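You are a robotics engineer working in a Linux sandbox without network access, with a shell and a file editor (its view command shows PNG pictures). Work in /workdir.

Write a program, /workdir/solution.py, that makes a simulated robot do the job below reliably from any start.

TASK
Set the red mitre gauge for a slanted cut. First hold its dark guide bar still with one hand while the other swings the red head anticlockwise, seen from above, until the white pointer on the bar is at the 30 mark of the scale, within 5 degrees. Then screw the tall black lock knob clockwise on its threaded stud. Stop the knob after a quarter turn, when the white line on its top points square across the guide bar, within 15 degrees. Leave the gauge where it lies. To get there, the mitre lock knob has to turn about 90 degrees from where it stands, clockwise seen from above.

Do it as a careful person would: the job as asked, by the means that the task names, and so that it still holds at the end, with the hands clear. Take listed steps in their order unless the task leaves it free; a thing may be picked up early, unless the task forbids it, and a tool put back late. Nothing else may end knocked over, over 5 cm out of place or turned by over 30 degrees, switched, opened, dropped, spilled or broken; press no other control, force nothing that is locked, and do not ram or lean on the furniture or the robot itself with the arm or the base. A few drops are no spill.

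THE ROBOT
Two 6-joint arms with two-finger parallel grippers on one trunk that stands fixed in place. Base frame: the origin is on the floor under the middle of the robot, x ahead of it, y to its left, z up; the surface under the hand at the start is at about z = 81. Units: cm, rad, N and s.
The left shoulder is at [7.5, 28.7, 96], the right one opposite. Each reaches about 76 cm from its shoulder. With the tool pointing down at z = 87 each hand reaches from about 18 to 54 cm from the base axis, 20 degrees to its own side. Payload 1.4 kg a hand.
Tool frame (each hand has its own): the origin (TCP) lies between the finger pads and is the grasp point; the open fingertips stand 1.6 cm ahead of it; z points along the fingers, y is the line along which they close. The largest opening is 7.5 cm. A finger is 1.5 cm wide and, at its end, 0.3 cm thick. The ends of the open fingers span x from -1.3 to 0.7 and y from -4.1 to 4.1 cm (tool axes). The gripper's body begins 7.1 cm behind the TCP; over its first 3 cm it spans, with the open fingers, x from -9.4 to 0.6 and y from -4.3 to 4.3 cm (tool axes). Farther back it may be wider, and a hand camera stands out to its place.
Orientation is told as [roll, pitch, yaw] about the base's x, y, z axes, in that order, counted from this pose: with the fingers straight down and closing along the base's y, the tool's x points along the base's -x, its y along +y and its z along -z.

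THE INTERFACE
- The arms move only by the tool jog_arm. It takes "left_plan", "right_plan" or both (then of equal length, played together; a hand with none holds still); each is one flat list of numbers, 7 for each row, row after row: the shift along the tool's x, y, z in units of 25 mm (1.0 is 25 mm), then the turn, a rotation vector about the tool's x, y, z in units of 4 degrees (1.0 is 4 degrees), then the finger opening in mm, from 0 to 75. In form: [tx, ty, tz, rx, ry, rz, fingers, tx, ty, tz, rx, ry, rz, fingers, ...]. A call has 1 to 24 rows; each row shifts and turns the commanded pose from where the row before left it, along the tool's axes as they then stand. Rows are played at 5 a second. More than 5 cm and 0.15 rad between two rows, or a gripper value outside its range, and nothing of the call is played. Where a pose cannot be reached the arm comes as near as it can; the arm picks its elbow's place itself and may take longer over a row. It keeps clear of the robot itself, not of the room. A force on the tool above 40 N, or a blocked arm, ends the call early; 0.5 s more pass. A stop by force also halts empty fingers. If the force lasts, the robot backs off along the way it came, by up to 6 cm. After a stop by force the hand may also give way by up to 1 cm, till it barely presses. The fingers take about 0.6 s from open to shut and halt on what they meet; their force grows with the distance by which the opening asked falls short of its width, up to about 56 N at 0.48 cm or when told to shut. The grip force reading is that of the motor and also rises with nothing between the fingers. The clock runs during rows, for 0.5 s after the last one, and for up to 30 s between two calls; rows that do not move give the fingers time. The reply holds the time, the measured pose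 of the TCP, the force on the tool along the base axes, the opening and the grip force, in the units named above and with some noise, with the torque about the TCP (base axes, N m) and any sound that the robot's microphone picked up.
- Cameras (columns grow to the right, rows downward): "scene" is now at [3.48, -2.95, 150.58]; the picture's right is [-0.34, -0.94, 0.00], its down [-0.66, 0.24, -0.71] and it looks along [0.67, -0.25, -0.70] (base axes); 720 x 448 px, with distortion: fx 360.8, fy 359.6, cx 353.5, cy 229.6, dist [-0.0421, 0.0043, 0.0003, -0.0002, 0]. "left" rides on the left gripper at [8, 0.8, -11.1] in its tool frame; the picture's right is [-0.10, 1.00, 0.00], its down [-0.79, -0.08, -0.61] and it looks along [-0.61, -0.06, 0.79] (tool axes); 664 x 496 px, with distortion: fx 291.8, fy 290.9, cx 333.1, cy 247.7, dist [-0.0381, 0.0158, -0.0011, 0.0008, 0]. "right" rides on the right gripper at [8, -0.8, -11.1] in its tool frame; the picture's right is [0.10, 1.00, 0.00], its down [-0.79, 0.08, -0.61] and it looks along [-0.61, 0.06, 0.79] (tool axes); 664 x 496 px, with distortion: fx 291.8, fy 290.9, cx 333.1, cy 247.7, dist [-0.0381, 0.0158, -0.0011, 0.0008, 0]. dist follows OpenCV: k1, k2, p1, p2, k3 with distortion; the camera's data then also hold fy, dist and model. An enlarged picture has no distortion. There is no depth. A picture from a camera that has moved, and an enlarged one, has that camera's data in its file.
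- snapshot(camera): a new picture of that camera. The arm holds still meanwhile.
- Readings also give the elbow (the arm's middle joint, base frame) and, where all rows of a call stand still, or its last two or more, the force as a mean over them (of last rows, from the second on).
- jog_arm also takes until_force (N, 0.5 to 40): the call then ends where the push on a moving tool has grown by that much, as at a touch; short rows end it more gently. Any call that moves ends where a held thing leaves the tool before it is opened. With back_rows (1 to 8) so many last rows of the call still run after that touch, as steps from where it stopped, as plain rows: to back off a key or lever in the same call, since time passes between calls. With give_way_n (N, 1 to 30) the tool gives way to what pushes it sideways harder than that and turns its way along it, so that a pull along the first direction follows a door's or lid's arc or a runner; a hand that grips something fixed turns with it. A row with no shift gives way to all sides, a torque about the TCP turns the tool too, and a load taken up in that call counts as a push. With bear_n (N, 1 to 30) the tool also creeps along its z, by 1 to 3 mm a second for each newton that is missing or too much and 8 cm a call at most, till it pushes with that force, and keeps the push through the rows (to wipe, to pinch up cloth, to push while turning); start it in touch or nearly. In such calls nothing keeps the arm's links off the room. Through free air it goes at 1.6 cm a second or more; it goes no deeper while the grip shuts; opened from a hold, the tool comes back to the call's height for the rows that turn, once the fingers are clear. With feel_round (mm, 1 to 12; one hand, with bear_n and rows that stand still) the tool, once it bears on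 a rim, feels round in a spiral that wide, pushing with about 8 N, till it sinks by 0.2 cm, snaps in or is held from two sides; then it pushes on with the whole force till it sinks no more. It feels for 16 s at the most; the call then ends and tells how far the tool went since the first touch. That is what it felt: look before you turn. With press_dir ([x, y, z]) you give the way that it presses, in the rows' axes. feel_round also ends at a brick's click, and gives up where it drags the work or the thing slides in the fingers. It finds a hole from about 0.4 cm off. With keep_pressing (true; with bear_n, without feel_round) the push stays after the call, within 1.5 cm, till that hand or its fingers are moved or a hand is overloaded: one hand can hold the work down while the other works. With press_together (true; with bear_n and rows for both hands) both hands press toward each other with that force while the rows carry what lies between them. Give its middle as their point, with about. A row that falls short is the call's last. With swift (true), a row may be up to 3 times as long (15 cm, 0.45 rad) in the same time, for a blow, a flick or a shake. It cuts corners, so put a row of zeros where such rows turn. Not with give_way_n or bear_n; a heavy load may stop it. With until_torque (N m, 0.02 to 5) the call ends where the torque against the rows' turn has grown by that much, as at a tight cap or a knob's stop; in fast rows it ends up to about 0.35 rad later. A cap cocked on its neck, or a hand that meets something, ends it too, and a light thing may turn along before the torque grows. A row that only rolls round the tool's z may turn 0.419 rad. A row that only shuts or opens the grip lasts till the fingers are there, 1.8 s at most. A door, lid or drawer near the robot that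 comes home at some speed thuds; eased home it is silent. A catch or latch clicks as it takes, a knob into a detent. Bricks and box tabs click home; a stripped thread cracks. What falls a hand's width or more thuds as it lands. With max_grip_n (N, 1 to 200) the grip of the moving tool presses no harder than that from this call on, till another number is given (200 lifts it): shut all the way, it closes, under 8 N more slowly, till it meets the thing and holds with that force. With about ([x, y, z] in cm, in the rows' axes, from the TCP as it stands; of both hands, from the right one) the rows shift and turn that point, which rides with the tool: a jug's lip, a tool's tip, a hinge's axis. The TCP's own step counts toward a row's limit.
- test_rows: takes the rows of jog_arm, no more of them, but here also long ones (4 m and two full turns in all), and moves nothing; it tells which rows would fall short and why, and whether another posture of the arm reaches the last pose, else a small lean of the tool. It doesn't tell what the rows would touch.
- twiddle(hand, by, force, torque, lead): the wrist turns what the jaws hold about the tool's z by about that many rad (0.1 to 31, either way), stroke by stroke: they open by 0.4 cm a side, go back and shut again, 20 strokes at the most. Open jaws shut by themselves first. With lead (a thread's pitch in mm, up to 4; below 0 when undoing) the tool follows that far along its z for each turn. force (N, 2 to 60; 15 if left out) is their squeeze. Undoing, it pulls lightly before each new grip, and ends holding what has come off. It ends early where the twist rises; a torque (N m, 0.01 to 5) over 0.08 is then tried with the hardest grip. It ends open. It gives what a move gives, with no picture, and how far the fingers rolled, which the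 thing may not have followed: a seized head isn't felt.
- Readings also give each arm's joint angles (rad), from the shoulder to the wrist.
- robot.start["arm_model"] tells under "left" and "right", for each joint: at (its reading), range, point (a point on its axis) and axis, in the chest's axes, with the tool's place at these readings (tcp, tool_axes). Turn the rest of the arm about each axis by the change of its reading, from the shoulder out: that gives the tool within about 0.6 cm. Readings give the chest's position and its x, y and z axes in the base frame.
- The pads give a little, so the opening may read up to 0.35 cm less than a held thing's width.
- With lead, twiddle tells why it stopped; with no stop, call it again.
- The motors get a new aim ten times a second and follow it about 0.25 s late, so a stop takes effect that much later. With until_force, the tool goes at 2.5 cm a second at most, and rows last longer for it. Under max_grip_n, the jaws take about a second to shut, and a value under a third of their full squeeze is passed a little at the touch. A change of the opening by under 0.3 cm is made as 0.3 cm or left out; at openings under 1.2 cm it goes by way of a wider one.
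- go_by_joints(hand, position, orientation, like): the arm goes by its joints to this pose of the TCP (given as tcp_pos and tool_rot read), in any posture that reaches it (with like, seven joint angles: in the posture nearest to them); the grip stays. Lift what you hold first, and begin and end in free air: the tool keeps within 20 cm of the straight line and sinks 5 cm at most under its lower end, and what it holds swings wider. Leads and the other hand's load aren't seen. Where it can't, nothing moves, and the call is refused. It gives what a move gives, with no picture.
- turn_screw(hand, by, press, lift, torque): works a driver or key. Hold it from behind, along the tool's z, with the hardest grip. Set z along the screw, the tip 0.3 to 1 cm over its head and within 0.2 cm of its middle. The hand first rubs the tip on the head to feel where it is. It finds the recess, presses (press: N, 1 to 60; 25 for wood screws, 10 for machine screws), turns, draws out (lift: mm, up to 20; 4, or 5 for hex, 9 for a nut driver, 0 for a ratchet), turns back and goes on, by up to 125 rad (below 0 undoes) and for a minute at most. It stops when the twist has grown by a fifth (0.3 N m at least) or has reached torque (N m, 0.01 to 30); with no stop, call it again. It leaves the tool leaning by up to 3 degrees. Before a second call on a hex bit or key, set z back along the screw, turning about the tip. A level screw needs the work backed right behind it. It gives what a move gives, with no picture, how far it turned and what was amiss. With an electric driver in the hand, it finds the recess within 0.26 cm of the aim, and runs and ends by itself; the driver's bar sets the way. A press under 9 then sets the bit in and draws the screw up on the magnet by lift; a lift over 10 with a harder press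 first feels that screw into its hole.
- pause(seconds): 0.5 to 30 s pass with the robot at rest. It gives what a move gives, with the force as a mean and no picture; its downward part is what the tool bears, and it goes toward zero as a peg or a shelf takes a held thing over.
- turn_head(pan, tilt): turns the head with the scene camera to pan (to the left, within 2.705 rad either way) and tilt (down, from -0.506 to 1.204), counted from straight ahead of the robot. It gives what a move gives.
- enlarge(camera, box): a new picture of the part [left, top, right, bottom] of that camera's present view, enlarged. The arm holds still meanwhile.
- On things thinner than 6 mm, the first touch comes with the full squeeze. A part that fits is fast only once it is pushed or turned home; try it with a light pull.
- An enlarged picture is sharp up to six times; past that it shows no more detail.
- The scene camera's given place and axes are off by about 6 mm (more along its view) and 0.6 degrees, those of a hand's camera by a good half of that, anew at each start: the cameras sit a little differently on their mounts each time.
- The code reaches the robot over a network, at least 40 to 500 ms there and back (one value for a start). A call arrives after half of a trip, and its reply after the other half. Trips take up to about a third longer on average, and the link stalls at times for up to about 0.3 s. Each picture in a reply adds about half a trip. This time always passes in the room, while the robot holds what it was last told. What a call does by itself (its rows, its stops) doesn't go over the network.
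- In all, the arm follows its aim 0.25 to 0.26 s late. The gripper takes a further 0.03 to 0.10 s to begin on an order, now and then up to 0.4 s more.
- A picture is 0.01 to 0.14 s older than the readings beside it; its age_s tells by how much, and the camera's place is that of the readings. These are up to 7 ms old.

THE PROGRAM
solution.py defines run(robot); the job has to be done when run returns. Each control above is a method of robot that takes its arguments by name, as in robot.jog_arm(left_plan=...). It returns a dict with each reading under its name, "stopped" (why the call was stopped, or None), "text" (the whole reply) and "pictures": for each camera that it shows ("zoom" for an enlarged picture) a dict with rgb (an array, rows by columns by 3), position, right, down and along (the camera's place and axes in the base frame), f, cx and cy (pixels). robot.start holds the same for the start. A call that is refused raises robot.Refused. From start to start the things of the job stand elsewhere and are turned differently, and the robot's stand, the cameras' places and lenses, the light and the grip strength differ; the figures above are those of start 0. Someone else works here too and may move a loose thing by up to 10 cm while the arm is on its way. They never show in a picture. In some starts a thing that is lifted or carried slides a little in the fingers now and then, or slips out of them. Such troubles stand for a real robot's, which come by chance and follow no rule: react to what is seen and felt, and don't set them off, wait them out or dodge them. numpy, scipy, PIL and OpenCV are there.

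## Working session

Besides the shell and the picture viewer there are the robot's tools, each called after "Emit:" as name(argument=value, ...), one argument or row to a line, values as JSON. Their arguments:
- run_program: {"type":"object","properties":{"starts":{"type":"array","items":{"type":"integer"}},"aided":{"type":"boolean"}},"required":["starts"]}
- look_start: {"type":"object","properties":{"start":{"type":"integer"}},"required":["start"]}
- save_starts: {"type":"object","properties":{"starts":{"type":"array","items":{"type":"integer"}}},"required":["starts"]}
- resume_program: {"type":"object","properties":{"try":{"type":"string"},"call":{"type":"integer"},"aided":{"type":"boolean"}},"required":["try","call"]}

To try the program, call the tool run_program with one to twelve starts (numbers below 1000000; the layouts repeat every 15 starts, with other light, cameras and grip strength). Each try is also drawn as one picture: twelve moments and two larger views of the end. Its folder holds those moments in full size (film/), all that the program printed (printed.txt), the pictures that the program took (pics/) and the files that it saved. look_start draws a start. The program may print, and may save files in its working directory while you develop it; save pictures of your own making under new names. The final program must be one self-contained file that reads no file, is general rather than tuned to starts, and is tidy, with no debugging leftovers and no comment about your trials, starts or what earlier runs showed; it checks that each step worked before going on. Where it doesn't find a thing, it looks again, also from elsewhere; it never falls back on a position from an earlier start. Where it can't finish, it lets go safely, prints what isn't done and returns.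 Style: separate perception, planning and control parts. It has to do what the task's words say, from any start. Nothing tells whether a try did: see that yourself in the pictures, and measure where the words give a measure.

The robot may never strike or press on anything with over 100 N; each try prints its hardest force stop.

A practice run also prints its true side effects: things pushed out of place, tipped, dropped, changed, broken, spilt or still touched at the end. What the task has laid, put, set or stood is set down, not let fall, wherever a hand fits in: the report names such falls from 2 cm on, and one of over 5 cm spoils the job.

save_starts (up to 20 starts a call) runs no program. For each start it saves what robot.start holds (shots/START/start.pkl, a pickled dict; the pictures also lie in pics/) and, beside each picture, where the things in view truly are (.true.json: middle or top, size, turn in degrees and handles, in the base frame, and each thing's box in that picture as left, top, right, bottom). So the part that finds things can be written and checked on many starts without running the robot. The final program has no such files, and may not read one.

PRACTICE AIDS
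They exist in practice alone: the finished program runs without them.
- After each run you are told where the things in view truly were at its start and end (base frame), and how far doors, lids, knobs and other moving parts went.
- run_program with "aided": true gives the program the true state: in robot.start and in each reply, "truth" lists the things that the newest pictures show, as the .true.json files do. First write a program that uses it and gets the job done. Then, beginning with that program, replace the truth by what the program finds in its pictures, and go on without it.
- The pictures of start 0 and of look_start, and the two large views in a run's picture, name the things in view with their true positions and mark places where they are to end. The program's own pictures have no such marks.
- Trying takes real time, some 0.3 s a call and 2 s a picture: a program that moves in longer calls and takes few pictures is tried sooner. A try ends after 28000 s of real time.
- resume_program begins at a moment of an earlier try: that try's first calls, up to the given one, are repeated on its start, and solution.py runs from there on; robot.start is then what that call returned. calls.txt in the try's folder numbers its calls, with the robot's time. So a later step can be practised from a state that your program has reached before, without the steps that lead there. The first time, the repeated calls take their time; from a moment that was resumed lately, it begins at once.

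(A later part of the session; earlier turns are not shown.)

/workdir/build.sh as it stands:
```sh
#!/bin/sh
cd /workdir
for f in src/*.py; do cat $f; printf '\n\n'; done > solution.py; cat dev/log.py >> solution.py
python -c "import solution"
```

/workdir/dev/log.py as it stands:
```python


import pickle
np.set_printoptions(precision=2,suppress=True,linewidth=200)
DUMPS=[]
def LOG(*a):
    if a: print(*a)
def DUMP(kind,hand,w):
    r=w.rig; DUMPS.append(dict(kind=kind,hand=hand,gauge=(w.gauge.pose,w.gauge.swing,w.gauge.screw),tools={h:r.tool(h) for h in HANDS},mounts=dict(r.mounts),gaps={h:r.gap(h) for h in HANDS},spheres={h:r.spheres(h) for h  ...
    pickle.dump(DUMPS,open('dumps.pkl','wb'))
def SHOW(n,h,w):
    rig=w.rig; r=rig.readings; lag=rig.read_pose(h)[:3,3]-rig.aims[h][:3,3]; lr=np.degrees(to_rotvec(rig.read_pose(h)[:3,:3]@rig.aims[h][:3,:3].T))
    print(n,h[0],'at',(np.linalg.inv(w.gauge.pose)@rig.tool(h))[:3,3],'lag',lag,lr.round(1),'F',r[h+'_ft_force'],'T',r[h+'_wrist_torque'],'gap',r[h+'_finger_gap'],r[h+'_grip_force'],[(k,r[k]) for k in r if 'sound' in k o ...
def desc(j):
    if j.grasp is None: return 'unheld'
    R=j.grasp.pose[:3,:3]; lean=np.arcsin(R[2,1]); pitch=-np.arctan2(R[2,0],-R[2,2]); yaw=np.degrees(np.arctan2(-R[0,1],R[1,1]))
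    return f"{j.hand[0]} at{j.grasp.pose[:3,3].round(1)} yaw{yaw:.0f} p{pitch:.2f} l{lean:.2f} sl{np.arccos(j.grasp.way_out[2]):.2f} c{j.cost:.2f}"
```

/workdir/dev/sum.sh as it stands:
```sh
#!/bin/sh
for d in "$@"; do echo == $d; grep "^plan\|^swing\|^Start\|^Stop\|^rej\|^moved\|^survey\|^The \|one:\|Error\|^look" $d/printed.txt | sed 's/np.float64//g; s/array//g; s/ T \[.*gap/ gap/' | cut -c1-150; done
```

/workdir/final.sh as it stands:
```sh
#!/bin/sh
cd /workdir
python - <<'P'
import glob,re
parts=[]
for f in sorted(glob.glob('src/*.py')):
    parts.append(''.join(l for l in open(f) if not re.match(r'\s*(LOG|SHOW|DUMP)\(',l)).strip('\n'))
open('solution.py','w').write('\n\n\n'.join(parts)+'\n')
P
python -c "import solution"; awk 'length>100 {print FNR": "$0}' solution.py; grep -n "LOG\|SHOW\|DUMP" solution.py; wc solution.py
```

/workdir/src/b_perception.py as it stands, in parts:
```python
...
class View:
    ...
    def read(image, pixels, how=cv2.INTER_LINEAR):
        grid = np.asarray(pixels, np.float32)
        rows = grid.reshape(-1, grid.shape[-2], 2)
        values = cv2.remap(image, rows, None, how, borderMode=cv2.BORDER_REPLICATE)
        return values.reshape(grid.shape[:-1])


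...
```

Emit:
run_program(
  starts=[105,108,112,119],
)

```text
start 105: the program ran to its end; ended at 502 s after 260 calls; force stops 0; side effects: none; picture: runs/018_start105/film.png
truly, at the start (base frame, cm): mitre gauge middle [56.6, -0.1, 81.4], turned 176.0 degrees; mitre head middle [59.2, -0.3, 83.4], turned to 0.0 degrees (shut 0.0, open 45.0); mitre lock knob middle [63.1, -0.6, 87.0], turned to 0.0 degrees (shut 0.0, open 120.0); sharpener crank middle [50.9, -30.0, 89.7], turned to 0.0 degrees (shut 0.0, open 360.0); mitre fence middle [55.9, -0.1, 84.4], slid to 0.0 (shut 0.0, open 5.0); left fence knob middle [59.5, -3.9, 84.8], turned to 120.0 degrees (shut 0.0, open 120.0); shavings drawer middle [57.0, -29.5, 82.8], slid to 0.0 (shut 0.0, open 4.0); right fence knob middle [60.0, 3.2, 84.8], turned to 120.0 degrees (shut 0.0, open 120.0); pencil middle [30.0, 50.0, 81.4], turned -90.0 degrees
truly, at the end (base frame, cm): mitre gauge middle [56.9, -0.2, 81.4], turned 176.0 degrees; mitre head middle [59.2, 0.5, 83.4], turned to 31.7 degrees (shut 0.0, open 45.0); mitre lock knob middle [63.3, -0.6, 87.0], turned to 91.4 degrees (shut 0.0, open 120.0); pencil middle [30.0, 50.0, 81.4], turned -90.0 degrees; sharpener crank middle [50.9, -30.0, 89.7], turned to 0.0 degrees (shut 0.0, open 360.0); short pine board middle [40.0, -60.0, 81.9], turned -88.0 degrees; shavings drawer middle [57.0, -29.5, 82.8], slid to 0.0 (shut 0.0, open 4.0); small white panel middle [63.5, 44.0, 83.4], turned -92.0 degrees; large white panel middle [63.0, 45.0, 81.8], turned -89.0 degrees; steel rod middle [64.0, -43.2, 81.5], turned -5.0 degrees; steel flat bar middle [64.0, -49.0, 81.3], turned 2.0 degrees; sanding block middle [62.0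, -63.0, 82.5], turned -70.0 degrees
truly, parts that move: mitre head turns from 0 (shut) to 45 (open) degrees: 0 at the start, 0 to 31.7 on the way, 31.7 at the end; mitre lock knob turns from 0 (shut) to 120 (open) degrees: 0 at the start, 0 to 91.4 on the way, 91.4 at the end; sharpener crank turns from 0 (shut) to 360 (open) degrees: 0 at the start, 0 to 0 on the way, 0 at the end; mitre fence slides from 0 (shut) to 50 (open) mm: 0 at the start, 0 to 0 on the way, -0 at the end; left fence knob turns from 0 (shut) to 120 (open) degrees: 120 at the start, 120 to 120 on the way, 120 at the end; shavings drawer slides from 0 (shut) to 40 (open) mm: 0 at the start, 0 to 0 on the way, 0 at the end; right fence knob turns from 0 (shut) to 120 (open) degrees: 120 at the start, 120 to 120 on the way, 120 at the end; blue tape hook slides from 0 (shut) to 40 (open) mm: -0 at the start, -0 to -0 on the way, -0 at the end
1] F [-2.0, -1.2, 1.9] T [-0.17, 0.11, -0.04] gap 2.57 28.1 []
screwed r at [-5.1   0.22  7.92] lag [0.45 0.45 0.94] [-0.3 -1.7  2.2] F [2.7, -0.3, 3.1] T [-0.1, -0.11, 0.28] gap 2.57 28.1 []
        l at [14.64 -0.41  1.95] lag [0.45 0.09 0.7 ] [ 0.2 -1.3  0.1] F [-0.2, 0.9, 2.0] T [0.29, 0.04, 0.01] gap 1.85 56.3 []
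survey (array([57.35, -0.35, 78.61]), array([176.32,  31.16]), 422, 73, np.float64(0.84)) 72.70549951079076
plan knob [31.16 90.  ] r at[14.8  0.1  1.6] yaw180 p0.75 l0.10 sl0.10 c0.98 | l at[0.6 0.3 8.2] yaw-158 p1.05 l0.10 sl1.05 c3.07 room 4.4
moved? (array([ 0.1 ,  0.02, -0.15]), np.float64(0.1), 135, np.float64(0.98))
look right [ 0.02  0.19 -0.02] [0.65 0.02 0.81] 427 0.91 [0.07 0.09 0.07]
look right [ 0.    0.09 -0.08] [ 0.11 -0.46 -0.07] 256 0.88 [0.06 0.05 0.1 ]
look right [ 0.03 -0.    0.02] [ 0.05 -0.15 -0.04] 238 0.88 [0.06 0.05 0.1 ]
arrived r at [14.89  0.33  4.01] lag [0.4  0.39 0.64] [ 0.6 -0.1  0.1] F [0.3, -0.1, 1.7] T [-0.02, 0.08, 0.04] gap 4.56 0.0 []
down 0.4 height 0.50 r at [14.91  0.2   2.15] lag [0.4  0.39 0.64] [ 0.6 -0.1  0.1] F [-0.4, -2.2, 2.5] T [-0.01, 0.12, 0.05] gap 4.56 0.0 []
down 0.8 height 0.28 r at [14.93  0.18  1.92] lag [0.39 0.43 0.81] [ 0.6 -0.2  0.2] F [0.2, 1.0, 3.1] T [-0.02, 0.07, -0.02] gap 4.56 0.4 []
down 1.2 height 0.24 r at [14.88  0.24  1.89] lag [0.45 0.37 1.17] [ 0.5 -0.5  0. ] F [-0.7, 0.5, 6.3] T [-0.1, 0.15, -0.06] gap 4.58 0.1 []
shut r at [14.92  0.22  1.85] lag [0.4  0.39 0.83] [ 0.4 -0.7  0.1] F [0.0, 0.2, 3.1] T [-0.1, 0.12, -0.02] gap 1.85 55.5 []
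look left [ 0.    0.07 -0.63] [-2.68 -0.04 -0.35] 352 0.84 [0.12 0.11 0.16]
look left [-0.13 -0.43 -0.25] [-0.75  0.62  0.56] 173 0.73 [0.13 0.09 0.04]
look left [0.4  0.12 0.15] [-0.9   0.05  0.67] 154 0.67 [0.12 0.12 0.05]
arrived l at [-5.09 -0.45  8.23] lag [0.11 0.09 0.98] [-0.3 -0.9 -0.1] F [-0.9, 1.4, 0.9] T [0.02, 0.03, -0.06] gap 5.45 0.0 []
shut l at [-5.16 -0.4   8.21] lag [0.18 0.04 0.96] [-0.5 -0.9  0.1] F [-3.7, 2.0, 0.2] T [-0.03, 0.06, -0.08] gap 2.64 27.5 []
screwed l at [-5.2  -0.58  8.17] lag [0.03 0.08 0.95] [-0.5  0.5  1.3] F [-12.5, 4.6, -0.2] T [-0.11, 0.12, 0.12] gap 2.62 26.4 []
        r at [14.9   0.26  1.85] lag [0.42 0.35 0.83] [ 0.2 -1.   0. ] F [0.0, -0.2, 3.0] T [-0.19, 0.13, -0.1] gap 1.85 55.5 []
survey (array([57.33, -0.41, 78.64]), array([176.54,  31.27]), 429, 78, np.float64(0.85)) 91.63662124494529
Done: the head is at 31.3 degrees; its mark is 30.
Done: the knob is at 91.6 degrees; its mark is 90.

start 108: the program ran to its end; ended at 247 s after 96 calls; force stops 0; side effects: none; picture: runs/018_start108/film.png
truly, at the start (base frame, cm): mitre gauge middle [37.0, -12.1, 81.4], turned -76.0 degrees; mitre head middle [36.4, -9.6, 83.4], turned to 0.0 degrees (shut 0.0, open 45.0); mitre lock knob middle [35.4, -5.8, 87.0], turned to 0.0 degrees (shut 0.0, open 120.0); right fence knob middle [32.8, -9.9, 84.8], turned to 120.0 degrees (shut 0.0, open 120.0); mitre fence middle [37.2, -12.8, 84.4], slid to 0.0 (shut 0.0, open 5.0); left fence knob middle [39.8, -8.1, 84.8], turned to 120.0 degrees (shut 0.0, open 120.0); sharpener crank middle [50.9, -35.0, 89.7], turned to 0.0 degrees (shut 0.0, open 360.0); shavings drawer middle [57.0, -34.5, 82.8], slid to 0.0 (shut 0.0, open 4.0)
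truly, at the end (base frame, cm): mitre gauge middle [37.2, -12.0, 81.4], turned -76.0 degrees; mitre head middle [35.9, -9.9, 83.4], turned to 29.6 degrees (shut 0.0, open 45.0); mitre lock knob middle [35.6, -5.7, 87.0], turned to 91.8 degrees (shut 0.0, open 120.0); pencil middle [30.0, 45.0, 81.4], turned -90.0 degrees; sharpener crank middle [50.9, -35.0, 89.7], turned to 0.0 degrees (shut 0.0, open 360.0); short pine board middle [40.0, -65.0, 81.9], turned -88.0 degrees; right fence knob middle [32.9, -12.0, 84.8], turned to 120.0 degrees (shut 0.0, open 120.0); shavings drawer middle [57.0, -34.5, 82.8], slid to 0.0 (shut 0.0, open 4.0); mitre fence middle [38.1, -12.3, 84.4], slid to 0.0 (shut 0.0, open 5.0); blue tape hook middle [51.4, 69.9, 82.8], slid to -0.0 (shut 0.0, open 4.0); left fence knob middle [38.1, -7.0, 84.8], turned to 120.0 degrees (shut 0.0, open 120.0); small white panel middle [63.5, 39.0, 83.4], turned -92.0 degrees; large white panel middle [63.0, 40.0, 81.8], turned -89.0 degrees; steel rod middle [64.0, -48.2, 81.5], turned -5.0 degrees; blue tape lock middle [54.9, 69.0, 82.8], slid to 0.0 (shut 0.0, open 0.7); steel flat bar middle [64.0, -54.0, 81.3], turned 2.0 degrees
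truly, parts that move: mitre head turns from 0 (shut) to 45 (open) degrees: 0 at the start, 0 to 29.8 on the way, 29.6 at the end; mitre lock knob turns from 0 (shut) to 120 (open) degrees: 0 at the start, 0 to 91.8 on the way, 91.8 at the end; right fence knob turns from 0 (shut) to 120 (open) degrees: 120 at the start, 120 to 120 on the way, 120 at the end; mitre fence slides from 0 (shut) to 50 (open) mm: 0 at the start, 0 to 0 on the way, 0 at the end; left fence knob turns from 0 (shut) to 120 (open) degrees: 120 at the start, 120 to 120 on the way, 120 at the end; sharpener crank turns from 0 (shut) to 360 (open) degrees: 0 at the start, 0 to 0 on the way, 0 at the end; shavings drawer slides from 0 (shut) to 40 (open) mm: 0 at the start, 0 to 0 on the way, 0 at the end; blue tape hook slides from 0 (shut) to 40 (open) mm: -0 at the start, -0 to -0 on the way, -0 at the end
2, -0.09] gap 0.0 39.1 []
       r at [10.39 -0.07  1.44] lag [0.15 0.03 0.74] [ 0.2 -0.5  0. ] F [-0.9, -0.2, 4.6] T [-0.14, -0.1, -0.02] gap 1.87 51.0 []
rejected 112 0.4686192468619247
swing 24.8 [(array([29.43,  0.23]), 307, np.float64(0.84)), None, (array([29.81,  0.81]), 97, np.float64(0.96))]
survey (array([ 36.29, -11.35,  80.88]), array([-75.93,  29.64]), 502, 150, np.float64(0.82)) -0.406241855224231
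plan knob [29.64 90.  ] r at[14.5 -0.   1.7] yaw180 p0.30 l0.00 sl0.00 c0.16 | l at[-0.2 -0.4  8.3] yaw68 p0.60 l0.00 sl0.00 c0.40 room 7.7
moved? (array([-0.  , -0.  ,  0.01]), np.float64(-0.0), 499, np.float64(0.82))
look right [-0.06 -0.02  0.53] [ 0.01 -0.21 -0.41] 429 0.91 [0.09 0.07 0.08]
look right [-0.12  0.04 -0.08] [0.29 0.06 0.2 ] 307 0.91 [0.06 0.05 0.08]
look right [ 0.02 -0.02  0.05] [ 0.08 -0.21 -0.11] 245 0.94 [0.05 0.04 0.1 ]
arrived r at [14.53  0.03  4.19] lag [0.13 0.13 0.35] [ 0.3 -0.6 -0.3] F [-0.8, 0.0, 1.6] T [0.01, 0.04, -0.01] gap 4.57 0.0 []
down 0.4 height 0.64 r at [14.65  0.06  2.3 ] lag [0.21 0.02 0.36] [ 0.3 -0.6 -0.3] F [-0.8, 0.2, 1.4] T [-0.03, 0.01, 0.02] gap 4.57 0.1 []
down 0.8 height 0.25 r at [14.68  0.04  1.91] lag [ 0.2  -0.01  0.36] [ 0.3 -0.6 -0.3] F [-0.2, 0.0, 2.0] T [0.01, 0.06, -0.03] gap 4.57 0.1 []
down 1.2 height 0.19 r at [14.67  0.07  1.85] lag [ 0.24 -0.    0.71] [ 0.3 -0.6 -0.3] F [1.5, 0.5, 5.8] T [-0.1, 0.12, 0.05] gap 4.57 0.5 []
shut r at [14.65  0.06  1.87] lag [0.22 0.02 0.42] [ 0.3 -0.7 -0. ] F [2.5, -0.5, 3.0] T [-0.1, 0.17, 0.03] gap 1.87 51.1 []
look left [-0.22 -0.06 -0.21] [-0.44  0.11 -0.12] 403 0.81 [0.09 0.11 0.07]
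look left [0.06 0.12 0.04] [0.38 0.04 0.1 ] 285 0.78 [0.07 0.09 0.06]
look left [ 0.03 -0.04 -0.01] [ 0.11  0.15 -0.17] 299 0.79 [0.05 0.07 0.05]
arrived l at [-5.68 -0.44  8.27] lag [-0.02 -0.06  0.55] [-0.6 -0.1  0.1] F [-3.5, 4.3, -0.1] T [0.02, 0.01, 0.06] gap 5.44 0.1 []
shut l at [-5.65 -0.31  8.13] lag [ 0.12 -0.06  0.4 ] [-0.5 -0.4  0.2] F [-0.9, 3.1, 0.6] T [-0.15, -0.07, -0.02] gap 2.56 30.5 []
screwed l at [-5.85  0.17  8.01] lag [-0.01 -0.1   0.31] [-0.2 -0.2  1.2] F [-5.0, 1.4, -1.0] T [0.03, 0.04, 0.2] gap 2.56 31.0 []
        r at [14.65  0.05  1.87] lag [0.21 0.02 0.42] [ 0.3 -0.6 -0.4] F [1.2, -0.1, 1.4] T [-0.14, 0.04, -0.06] gap 1.87 51.0 []
survey (array([ 36.42, -11.32,  80.89]), array([-76.14,  29.43]), 508, 151, np.float64(0.83)) 91.94686674331531
Done: the head is at 29.4 degrees; its mark is 30.
Done: the knob is at 91.9 degrees; its mark is 90.

start 112: the program ran to its end; ended at 288 s after 128 calls; force stops 0; side effects: none; picture: runs/018_start112/film.png
truly, at the start (base frame, cm): mitre gauge middle [46.9, 1.3, 81.4], turned 148.0 degrees; mitre head middle [49.1, 0.0, 83.4], turned to 0.0 degrees (shut 0.0, open 45.0); mitre lock knob middle [52.5, -2.1, 87.0], turned to 0.0 degrees (shut 0.0, open 120.0); mitre fence middle [46.3, 1.7, 84.4], slid to 0.0 (shut 0.0, open 5.0); left fence knob middle [47.7, -3.4, 84.8], turned to 120.0 degrees (shut 0.0, open 120.0); right fence knob middle [51.5, 2.7, 84.8], turned to 120.0 degrees (shut 0.0, open 120.0); sharpener crank middle [50.9, -30.0, 89.7], turned to 0.0 degrees (shut 0.0, open 360.0); shavings drawer middle [57.0, -29.5, 82.8], slid to 0.0 (shut 0.0, open 4.0); pencil middle [30.0, 50.0, 81.4], turned -90.0 degrees
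truly, at the end (base frame, cm): mitre gauge middle [46.9, 1.2, 81.4], turned 148.0 degrees; mitre head middle [49.3, 0.6, 83.4], turned to 30.1 degrees (shut 0.0, open 45.0); mitre lock knob middle [52.4, -2.2, 87.0], turned to 92.3 degrees (shut 0.0, open 120.0); pencil middle [30.0, 50.0, 81.4], turned -90.0 degrees; sharpener crank middle [50.9, -30.0, 89.7], turned to 0.0 degrees (shut 0.0, open 360.0); short pine board middle [40.0, -60.0, 81.9], turned -88.0 degrees; shavings drawer middle [57.0, -29.5, 82.8], slid to 0.0 (shut 0.0, open 4.0); small white panel middle [63.5, 44.0, 83.4], turned -92.0 degrees; large white panel middle [63.0, 45.0, 81.8], turned -89.0 degrees; steel rod middle [64.0, -43.2, 81.5], turned -5.0 degrees; steel flat bar middle [64.0, -49.0, 81.3], turned 2.0 degrees; sanding block middle [62.0, -63.0, 82.5], turned -70.0 degrees
truly, parts that move: mitre head turns from 0 (shut) to 45 (open) degrees: 0 at the start, 0 to 30.3 on the way, 30.1 at the end; mitre lock knob turns from 0 (shut) to 120 (open) degrees: 0 at the start, 0 to 92.3 on the way, 92.3 at the end; mitre fence slides from 0 (shut) to 50 (open) mm: 0 at the start, 0 to 0 on the way, -0 at the end; left fence knob turns from 0 (shut) to 120 (open) degrees: 120 at the start, 120 to 120 on the way, 120 at the end; right fence knob turns from 0 (shut) to 120 (open) degrees: 120 at the start, 120 to 120 on the way, 120 at the end; sharpener crank turns from 0 (shut) to 360 (open) degrees: 0 at the start, 0 to 0 on the way, 0 at the end; shavings drawer slides from 0 (shut) to 40 (open) mm: 0 at the start, 0 to 0 on the way, 0 at the end; blue tape hook slides from 0 (shut) to 40 (open) mm: -0 at the start, -0 to -0 on the way, -0 at the end
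6, 2.1] T [-0.11, 0.41, 0.03] gap 2.77 31.0 []
screwed r at [-5.22  0.31  8.22] lag [0.28 0.1  0.63] [ 1.5 -0.2  0.5] F [1.9, -2.4, 2.3] T [0.28, 0.41, 0.3] gap 2.71 28.0 []
        l at [14.64  0.01  1.86] lag [ 0.2  -0.07  0.45] [-0.5 -0.5  0.1] F [-2.5, 1.5, 4.0] T [-0.06, -0.03, 0.0] gap 1.87 53.4 []
survey (array([48.89,  1.22, 81.76]), array([148.41,  30.3 ]), 474, 129, np.float64(0.8)) 46.35414929017042
plan knob [30.3 90. ] l at[14.6 -0.   1.6] yaw180 p0.45 l0.00 sl0.00 c0.20 | r at[-0.4  0.2  8.3] yaw-22 p0.60 l0.00 sl0.60 c0.73 room 6.3
moved? (array([ 0.07, -0.01, -0.08]), np.float64(-0.1), 392, np.float64(0.77))
look left [-0.   -0.08 -0.01] [-0.03  0.05 -0.08] 423 0.88 [0.09 0.08 0.09]
look left [-0.02  0.05 -0.03] [0.12 0.05 0.2 ] 257 0.82 [0.07 0.06 0.09]
look left [-0.01  0.04 -0.06] [ 0.01 -0.19  0.1 ] 204 0.77 [0.06 0.1  0.12]
arrived l at [14.6  -0.08  4.26] lag [ 0.21 -0.03  0.39] [-0.4 -0.4  0. ] F [0.3, 0.2, 2.3] T [-0.01, 0.08, -0.03] gap 4.55 0.0 []
down 0.4 height 0.62 l at [14.61 -0.05  2.27] lag [ 0.2  -0.06  0.29] [-0.4 -0.4 -0. ] F [-1.0, 0.7, 3.1] T [0.02, 0.1, 0.0] gap 4.55 0.0 []
down 0.8 height 0.20 l at [14.67 -0.04  1.85] lag [ 0.14 -0.03  0.27] [-0.3 -0.3 -0. ] F [0.2, 0.2, 1.0] T [-0.01, 0.07, -0.02] gap 4.55 0.0 []
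down 1.2 height 0.14 l at [14.59 -0.04  1.78] lag [ 0.22 -0.08  0.6 ] [-0.3 -0.3 -0. ] F [-0.5, 0.6, 4.4] T [-0.11, 0.14, -0.08] gap 4.55 0.0 []
shut l at [14.59  0.01  1.79] lag [ 0.18 -0.12  0.31] [-0.5 -0.2  0.1] F [1.0, -0.9, 2.3] T [0.08, 0.14, -0.01] gap 1.87 52.7 []
look right [0.01 0.12 0.12] [-0.25 -0.13  0.16] 314 0.77 [0.11 0.09 0.08]
look right [0.01 0.03 0.  ] [-0.2   0.06  0.17] 311 0.76 [0.1  0.08 0.08]
look right [ 0.09 -0.1  -0.04] [0.03 0.02 0.04] 285 0.76 [0.08 0.07 0.06]
arrived r at [-5.68  0.48  8.37] lag [ 0.1  -0.09  0.8 ] [ 0.6 -0.5  0.2] F [-6.2, -2.3, 0.1] T [0.01, 0.01, 0.09] gap 5.41 0.1 []
shut r at [-5.69  0.46  8.  ] lag [ 0.12 -0.07  0.43] [ 0.2 -0.3  0.2] F [5.1, 1.5, 3.4] T [-0.11, 0.22, 0.07] gap 2.57 26.9 []
screwed r at [-5.24  0.39  8.02] lag [0.05 0.01 0.42] [ 0.1 -0.   1.5] F [-0.7, -0.9, 3.5] T [0.13, -0.11, 0.29] gap 2.57 27.7 []
        l at [14.59 -0.    1.79] lag [ 0.19 -0.11  0.31] [-0.5 -0.3  0.2] F [1.0, -0.4, 2.4] T [-0.07, 0.18, -0.02] gap 1.87 53.3 []
survey (array([48.88,  1.19, 81.75]), array([148.54,  30.19]), 474, 128, np.float64(0.8)) 91.7987340570566
Done: the head is at 30.2 degrees; its mark is 30.
Done: the knob is at 91.8 degrees; its mark is 90.

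start 119: the program ran to its end; ended at 276 s after 136 calls; force stops 0; side effects: none; picture: runs/018_start119/film.png
truly, at the start (base frame, cm): mitre gauge middle [57.7, -18.2, 81.4], turned -86.0 degrees; mitre head middle [57.5, -15.6, 83.4], turned to 0.0 degrees (shut 0.0, open 45.0); mitre lock knob middle [57.2, -11.7, 87.0], turned to 0.0 degrees (shut 0.0, open 120.0); right fence knob middle [53.9, -15.3, 84.8], turned to 120.0 degrees (shut 0.0, open 120.0); mitre fence middle [57.7, -18.9, 84.4], slid to 0.0 (shut 0.0, open 5.0); pencil middle [35.0, 30.0, 81.4], turned -90.0 degrees; sharpener crank middle [55.9, -50.0, 89.7], turned to 0.0 degrees (shut 0.0, open 360.0); left fence knob middle [61.1, -14.8, 84.8], turned to 120.0 degrees (shut 0.0, open 120.0); shavings drawer middle [62.0, -49.5, 82.8], slid to 0.0 (shut 0.0, open 4.0)
truly, at the end (base frame, cm): mitre gauge middle [58.1, -18.1, 81.4], turned -87.0 degrees; mitre head middle [57.2, -15.8, 83.4], turned to 30.5 degrees (shut 0.0, open 45.0); mitre lock knob middle [57.7, -11.6, 87.0], turned to 92.9 degrees (shut 0.0, open 120.0); pencil middle [35.0, 30.0, 81.4], turned -90.0 degrees; sharpener crank middle [55.9, -50.0, 89.7], turned to 0.0 degrees (shut 0.0, open 360.0); blue tape hook middle [56.4, 54.9, 82.8], slid to -0.0 (shut 0.0, open 4.0); shavings drawer middle [62.0, -49.5, 82.8], slid to 0.0 (shut 0.0, open 4.0); right fence knob middle [53.9, -17.3, 84.8], turned to 120.0 degrees (shut 0.0, open 120.0); blue tape lock middle [59.9, 54.0, 82.8], slid to 0.0 (shut 0.0, open 0.7); blue tape measure middle [59.5, 57.7, 83.0], turned -80.0 degrees; mitre fence middle [59.0, -18.5, 84.4], slid to -0.0 (shut 0.0, open 5.0)
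truly, parts that move: mitre head turns from 0 (shut) to 45 (open) degrees: 0 at the start, 0 to 30.9 on the way, 30.5 at the end; mitre lock knob turns from 0 (shut) to 120 (open) degrees: 0 at the start, 0 to 92.9 on the way, 92.9 at the end; right fence knob turns from 0 (shut) to 120 (open) degrees: 120 at the start, 120 to 120 on the way, 120 at the end; mitre fence slides from 0 (shut) to 50 (open) mm: 0 at the start, 0 to 0 on the way, -0 at the end; sharpener crank turns from 0 (shut) to 360 (open) degrees: 0 at the start, 0 to 0 on the way, 0 at the end; left fence knob turns from 0 (shut) to 120 (open) degrees: 120 at the start, 120 to 120 on the way, 120 at the end; shavings drawer slides from 0 (shut) to 40 (open) mm: 0 at the start, 0 to 0 on the way, 0 at the end; blue tape hook slides from 0 (shut) to 40 (open) mm: -0 at the start, -0 to -0 on the way, -0 at the end
7 25.6 []
        r at [10.78 -0.25  2.17] lag [ 0.16 -0.05  0.73] [ 0.4 -0.4 -0.8] F [-1.0, -0.7, 1.7] T [-0.11, 0.09, -0.14] gap 1.92 50.1 []
survey (array([ 57.93, -17.22,  80.7 ]), array([-86.66,  30.71]), 479, 137, np.float64(0.8)) 46.63323016496125
plan knob [30.71 90.  ] r at[12.6 -0.2  1.9] yaw-0 p-0.15 l0.20 sl0.20 c1.60 | l at[ 0.3 -0.7  8. ] yaw112 p1.20 l-0.10 sl1.20 c2.74 room 5.7
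moved? (array([-0.  , -0.01, -0.  ]), np.float64(-0.1), 477, np.float64(0.8))
look right [-0.01 -0.04 -0.19] [ 0.54 -0.3   0.01] 498 0.93 [0.11 0.14 0.21]
look right [-0.04  0.1   0.09] [-0.01  0.23  0.11] 172 0.93 [0.11 0.09 0.1 ]
look right [-0.03 -0.1   0.  ] [-0.03  0.05 -0.05] 105 0.98 [0.11 0.09 0.19]
arrived r at [12.64 -0.63  4.28] lag [-0.12 -0.16  0.1 ] [-0.2  0.1  0. ] F [-0.4, -0.2, 0.2] T [0.01, 0.06, -0.02] gap 4.62 0.1 []
down 0.4 height 1.06 r at [12.7  -0.09  2.93] lag [ 0.13 -0.2   0.63] [-0.3 -0.6  0.1] F [0.2, -0.2, 1.9] T [0.0, 0.05, 0.04] gap 4.62 0.1 []
down 0.8 height 0.70 r at [12.64 -0.04  2.57] lag [ 0.17 -0.14  0.67] [-0.2 -0.8  0.2] F [6.4, -3.6, 1.4] T [0.03, 0.09, 0.0] gap 4.62 0.1 []
down 1.2 height 0.44 r at [12.68 -0.13  2.31] lag [ 0.08 -0.19  0.81] [-0.2 -0.7  0.1] F [1.1, -0.4, 4.1] T [-0.09, 0.12, 0.01] gap 4.62 0.1 []
down 1.6 height 0.40 r at [12.7  -0.13  2.27] lag [ 0.08 -0.21  1.17] [-0.2 -0.7  0.1] F [1.5, -0.5, 4.3] T [-0.04, 0.18, 0.0] gap 4.62 0.1 []
shut r at [12.67 -0.16  2.22] lag [ 0.05 -0.18  0.82] [-0.2 -0.6  0.2] F [-5.2, 0.6, 1.7] T [-0.04, 0.12, 0.04] gap 1.89 50.0 []
look left [-0.05 -0.21 -0.17] [-0.48 -0.28  0.07] 388 0.85 [0.08 0.12 0.12]
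look left [-0.01  0.04  0.17] [0.33 0.36 0.02] 280 0.69 [0.08 0.09 0.05]
look left [-0.21 -0.15  0.06] [ 0.12 -0.05 -0.2 ] 286 0.73 [0.07 0.07 0.04]
arrived l at [-5.85 -0.64  8.12] lag [-0.23 -0.08  0.54] [-0.7 -0.2  0.3] F [-8.0, 6.2, 0.3] T [-0.09, -0.08, 0.08] gap 5.37 0.1 []
shut l at [-5.77 -0.64  8.16] lag [-0.22 -0.16  0.58] [-0.5 -0.3 -0.2] F [-4.3, 3.1, 1.0] T [0.09, -0.12, 0.1] gap 2.73 29.9 []
screwed l at [-6.09  0.02  8.12] lag [ 0.01 -0.25  0.52] [ 0.1 -2.   0.4] F [-7.7, 2.2, 0.6] T [0.12, -0.41, 0.11] gap 2.65 29.5 []
        r at [12.6  -0.09  2.27] lag [ 0.11 -0.1   0.87] [ 0.2 -0.5 -0.4] F [1.0, -0.4, 4.3] T [-0.06, 0.24, -0.04] gap 1.89 50.2 []
survey (array([ 58.23, -17.08,  80.69]), array([-86.65,  30.32]), 478, 136, np.float64(0.8)) 92.6171587760145
Done: the head is at 30.3 degrees; its mark is 30.
Done: the knob is at 92.6 degrees; its mark is 90.
```

```bash
cd /workdir && ./final.sh; for r in runs/018_*; do dev/sum.sh $r | grep -v "^moved\|^survey" | awk '/^look/{n++; if (n>8) next} {print}' | cut -c1-140; done
```

```text
 1459  8243 68284 solution.py
== runs/018_start105
look left [-0.11  0.02 -3.03] [ 4.89  0.33 -0.88] 398 0.86 [0.1  0.15 0.1 ]
look right [-0.44  0.03 -2.51] [-1.41  0.3  -3.34] 365 0.84 [0.09 0.16 0.11]
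plan head [14.83  0.58] r at[14.8 -0.   1.5] yaw180 p0.75 l0.00 sl0.00 c0.79 | l at[-2.  -7.5  4.8] yaw140 p0.75 l-0.20 sl0.77 c2.44 room 5.
look right [-0.15 -0.23  0.07] [ 0.77 -0.2   0.16] 419 0.87 [0.08 0.09 0.07]
look right [ 0.27  0.19 -0.16] [ 0.11 -0.07 -0.2 ] 234 0.85 [0.06 0.04 0.09]
look right [0.01 0.04 0.03] [ 0.03 -0.19  0.02] 262 0.92 [0.06 0.04 0.09]
look left [ 0.1  -0.29  0.08] [-0.31  0.13 -0.13] 319 0.84 [0.11 0.1  0.11]
look left [ 0.2   0.04 -0.04] [ 0.1  -0.02  0.22] 338 0.88 [0.1  0.09 0.07]
look left [ 0.13  0.13 -0.01] [0.11 0.01 0.07] 277 0.84 [0.09 0.05 0.05]
swing -0.1 [(([6.61, 0.3 ]), 283, (0.84)), (([5.45, 1.27]), 87, (0.7)), (([7.72, 0.73]), 179, (0.77))]
swing 6.9 [(([12.7 ,  0.28]), 277, (0.82)), (([11.71,  1.15]), 115, (0.84)), (([13.68,  0.77]), 178, (0.77))]
swing 12.7 [(([13.79,  0.28]), 281, (0.82)), (([12.76,  1.11]), 122, (0.86)), (([14.78,  0.77]), 182, (0.79))]
swing 13.8 [(([15.87,  0.28]), 285, (0.84)), (([14.83,  1.12]), 125, (0.89)), (([16.84,  0.8 ]), 178, (0.79))]
plan head [30.   -0.25] r at[14.8  0.1  1.7] yaw180 p0.60 l0.10 sl0.10 c0.61 | l at[-1.7 -7.6  4.8] yaw140 p0.60 l-0.40 sl0.71 c1.71 room 3.
swing 15.7 [(([19.  ,  0.31]), 192, (0.67)), (([19.53,  0.99]), 119, (0.88)), None]
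rejected 117 0.5518867924528302
swing 24.2 [(([27.08,  0.31]), 178, (0.64)), (([27.39,  0.92]), 120, (0.87)), None]
rejected 158 0.5787545787545788
swing 27.4 [None, (([30.83,  0.92]), 124, (0.9)), (([28.92,  1.36]), 125, (0.62))]
plan knob [31.42 29.82] l at[14.8 -0.1  1.7] yaw180 p0.75 l-0.20 sl0.20 c1.70 | r at[0.3 0.6 8.2] yaw-112 p1.05 l-0.10 sl0.10 c1.43 room 4.6
plan knob [31.27 51.61] r at[14.8  0.1  1.7] yaw180 p0.60 l0.10 sl0.10 c0.61 | l at[ 0.7 -0.3  8. ] yaw158 p1.20 l0.10 sl0.10 c3.07 room 4.3
rejected 46 0.4842105263157895
plan knob [31.03 71.71] l at[14.8 -0.1  1.6] yaw180 p0.75 l-0.10 sl0.10 c0.98 | r at[-0.3  0.6  8. ] yaw-67 p1.05 l0.00 sl0.00 c1.14 room 5.
plan knob [31.16 90.  ] r at[14.8  0.1  1.6] yaw180 p0.75 l0.10 sl0.10 c0.98 | l at[0.6 0.3 8.2] yaw-158 p1.05 l0.10 sl1.05 c3.07 room 4.4
Done: the head is at 31.3 degrees; its mark is 30.
Done: the knob is at 91.6 degrees; its mark is 90.
== runs/018_start108
look left [-1.61 -2.03  0.4 ] [-2.62 -4.64 -1.96] 450 0.83 [0.07 0.12 0.06]
look right [ 0.04 -0.23 -0.26] [-2.24 -1.36  0.69] 383 0.85 [0.16 0.08 0.15]
plan head [30.   -0.65] r at[10.4  0.   1.6] yaw-0 p0.15 l0.00 sl0.00 c0.05 | l at[-2.1 -7.8  4.6] yaw-0 p0.90 l0.40 sl0.96 c1.25 room 5.6
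look right [-0.25 -0.01 -0.03] [-0.28 -1.34  0.23] 396 0.81 [0.05 0.09 0.05]
look right [-0.18  0.22 -0.17] [0.03 0.06 0.1 ] 113 0.96 [0.16 0.08 0.34]
look right [ 0.01 -0.08 -0.07] [ 0.02 -0.05 -0.04] 105 0.94 [0.12 0.06 0.31]
look left [-0.06 -0.07 -0.06] [-0.21 -0.2   0.03] 433 0.83 [0.06 0.15 0.11]
look left [-0.05  0.32  0.39] [ 0.01 -0.62 -0.04] 198 0.7 [0.06 0.11 0.07]
look left [0.08 0.05 0.03] [-0.24  0.14  0.09] 221 0.74 [0.05 0.08 0.06]
rejected 112 0.5
swing 13.2 [(([15.96,  0.21]), 302, (0.82)), None, (([16.34,  0.67]), 78, (1.0))]
rejected 112 0.4686192468619247
swing 24.8 [(([29.43,  0.23]), 307, (0.84)), None, (([29.81,  0.81]), 97, (0.96))]
plan knob [29.64 90.  ] r at[14.5 -0.   1.7] yaw180 p0.30 l0.00 sl0.00 c0.16 | l at[-0.2 -0.4  8.3] yaw68 p0.60 l0.00 sl0.00 c0.40 room 7.7
Done: the head is at 29.4 degrees; its mark is 30.
Done: the knob is at 91.9 degrees; its mark is 90.
== runs/018_start112
look left [1.15 0.49 0.78] [ 0.68 -1.13  1.19] 410 0.79 [0.13 0.1  0.11]
look right [1.32 0.78 0.74] [ 0.59  0.57 -0.51] 428 0.85 [0.16 0.09 0.1 ]
plan head [30.  -0.2] l at[14.8 -0.   1.5] yaw180 p0.75 l0.00 sl0.00 c0.79 | r at[-2.  -8.   4.8] yaw-100 p0.60 l-0.20 sl0.63 c2.74 room 2.9
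look left [-0.15  0.04 -0.09] [-0.16  0.72 -0.27] 454 0.94 [0.08 0.08 0.07]
look left [-0.22  0.34 -0.13] [-0.11 -0.38 -0.25] 244 0.89 [0.05 0.05 0.09]
look left [0.04 0.01 0.01] [ 0.05 -0.12  0.05] 253 0.89 [0.05 0.04 0.08]
look right [-0.17  0.02 -0.34] [ 0.5  -0.68 -0.36] 390 0.86 [0.11 0.1  0.14]
look right [-0.1  -0.18  0.07] [-0.24 -0.09  0.11] 221 0.81 [0.06 0.09 0.09]
look right [-0.01 -0.05 -0.02] [-0.02 -0.08  0.13] 189 0.75 [0.05 0.08 0.07]
swing 13.4 [(([12.27,  0.74]), 98, (0.84)), (([11.97,  1.11]), 184, (0.78)), (([12.6 ,  0.97]), 94, (0.84))]
swing 28.5 [(([27.08,  0.75]), 72, (0.77)), (([25.9 ,  0.81]), 164, (0.74)), (([26.84,  0.64]), 109, (0.88))]
swing 31.5 [(([30.32,  0.78]), 60, (0.71)), (([29.27,  0.81]), 162, (0.74)), (([30.45,  0.74]), 106, (0.86))]
plan knob [30.46 44.76] l at[14.6 -0.   1.6] yaw180 p0.45 l0.00 sl0.00 c0.20 | r at[-0.2  0.5  8.4] yaw-67 p0.75 l-0.10 sl0.10 c0.82 room 5.
plan knob [30.3 90. ] l at[14.6 -0.   1.6] yaw180 p0.45 l0.00 sl0.00 c0.20 | r at[-0.4  0.2  8.3] yaw-22 p0.60 l0.00 sl0.60 c0.73 room 6.3
Done: the head is at 30.2 degrees; its mark is 30.
Done: the knob is at 91.8 degrees; its mark is 90.
== runs/018_start119
look left [-0.38 -0.8   0.21] [-2.35 -2.79  0.25] 369 0.72 [0.09 0.11 0.07]
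look right [ 0.33 -0.56 -1.13] [ 1.79  2.71 -2.11] 421 0.85 [0.07 0.14 0.08]
plan head [30.   -1.49] r at[12.3 -0.2  1.9] yaw-0 p0.30 l0.20 sl0.20 c1.11 | l at[-2.1 -7.8  4.6] yaw-0 p0.90 l0.40 sl0.96 c2.47 room 3.6
look right [0.17 0.28 0.26] [-1.38  0.31 -0.27] 427 0.84 [0.05 0.08 0.05]
look right [ 0.19  0.26 -0.17] [ 0.33 -0.12  0.41] 61 1.0 [0.18 0.33 0.3 ]
look right [ 0.04 -0.    0.03] [ 0.06 -0.03  0.13] 63 1.0 [0.14 0.31 0.26]
look left [0.03 0.05 0.  ] [ 0.11 -0.07  0.49] 332 0.71 [0.06 0.09 0.13]
look left [-0.11 -0.02  0.25] [-0.35  0.35 -0.44] 208 0.71 [0.06 0.12 0.08]
look left [ 0.36  0.05 -0.14] [ 0.1  -0.29  0.27] 198 0.68 [0.07 0.14 0.08]
rejected 122 0.488
swing 13.2 [(([13.9 ,  0.56]), 131, (0.91)), None, (([14.1 ,  0.84]), 58, (0.92))]
rejected 134 0.5056603773584906
swing 26.7 [(([28.43,  0.44]), 217, (0.87)), None, (([28.82,  0.99]), 77, (0.82))]
rejected 139 0.5346153846153846
swing 28.8 [(([30.48,  0.37]), 224, (0.86)), None, (([30.91,  1.04]), 78, (0.81))]
plan knob [30.71 44.41] r at[10.7 -0.2  1.9] yaw-0 p-0.30 l0.20 sl0.20 c1.63 | l at[-0.3 -0.7  8. ] yaw68 p1.20 l-0.10 sl0.10 c2.20 room 5.5
plan knob [30.71 90.  ] r at[12.6 -0.2  1.9] yaw-0 p-0.15 l0.20 sl0.20 c1.60 | l at[ 0.3 -0.7  8. ] yaw112 p1.20 l-0.10 sl1.20 c2.74 room 5.
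Done: the head is at 30.3 degrees; its mark is 30.
Done: the knob is at 92.6 degrees; its mark is 90.
```

```bash
cd /workdir && python - <<'E'
s=open('dev/log.py').read()
s=s.replace("    if a: print(*a)","    if a: print(*a,file=LOGF,flush=True)").replace("DUMPS=[]\n","DUMPS=[]\nclass _F:\n    def write(s,t): open('log.txt','a').write(t)\n    def flush(s): pass\nLOGF=_F()\n").replace("    print(n,h[0]","    LOG(n,h[0]")
open('dev/log.py','w').write(s)
E
sed -i 's#\$d/printed.txt#$d/log.txt#' dev/sum.sh; ./build.sh; rm -f log.txt
```

```text
(no output)
```

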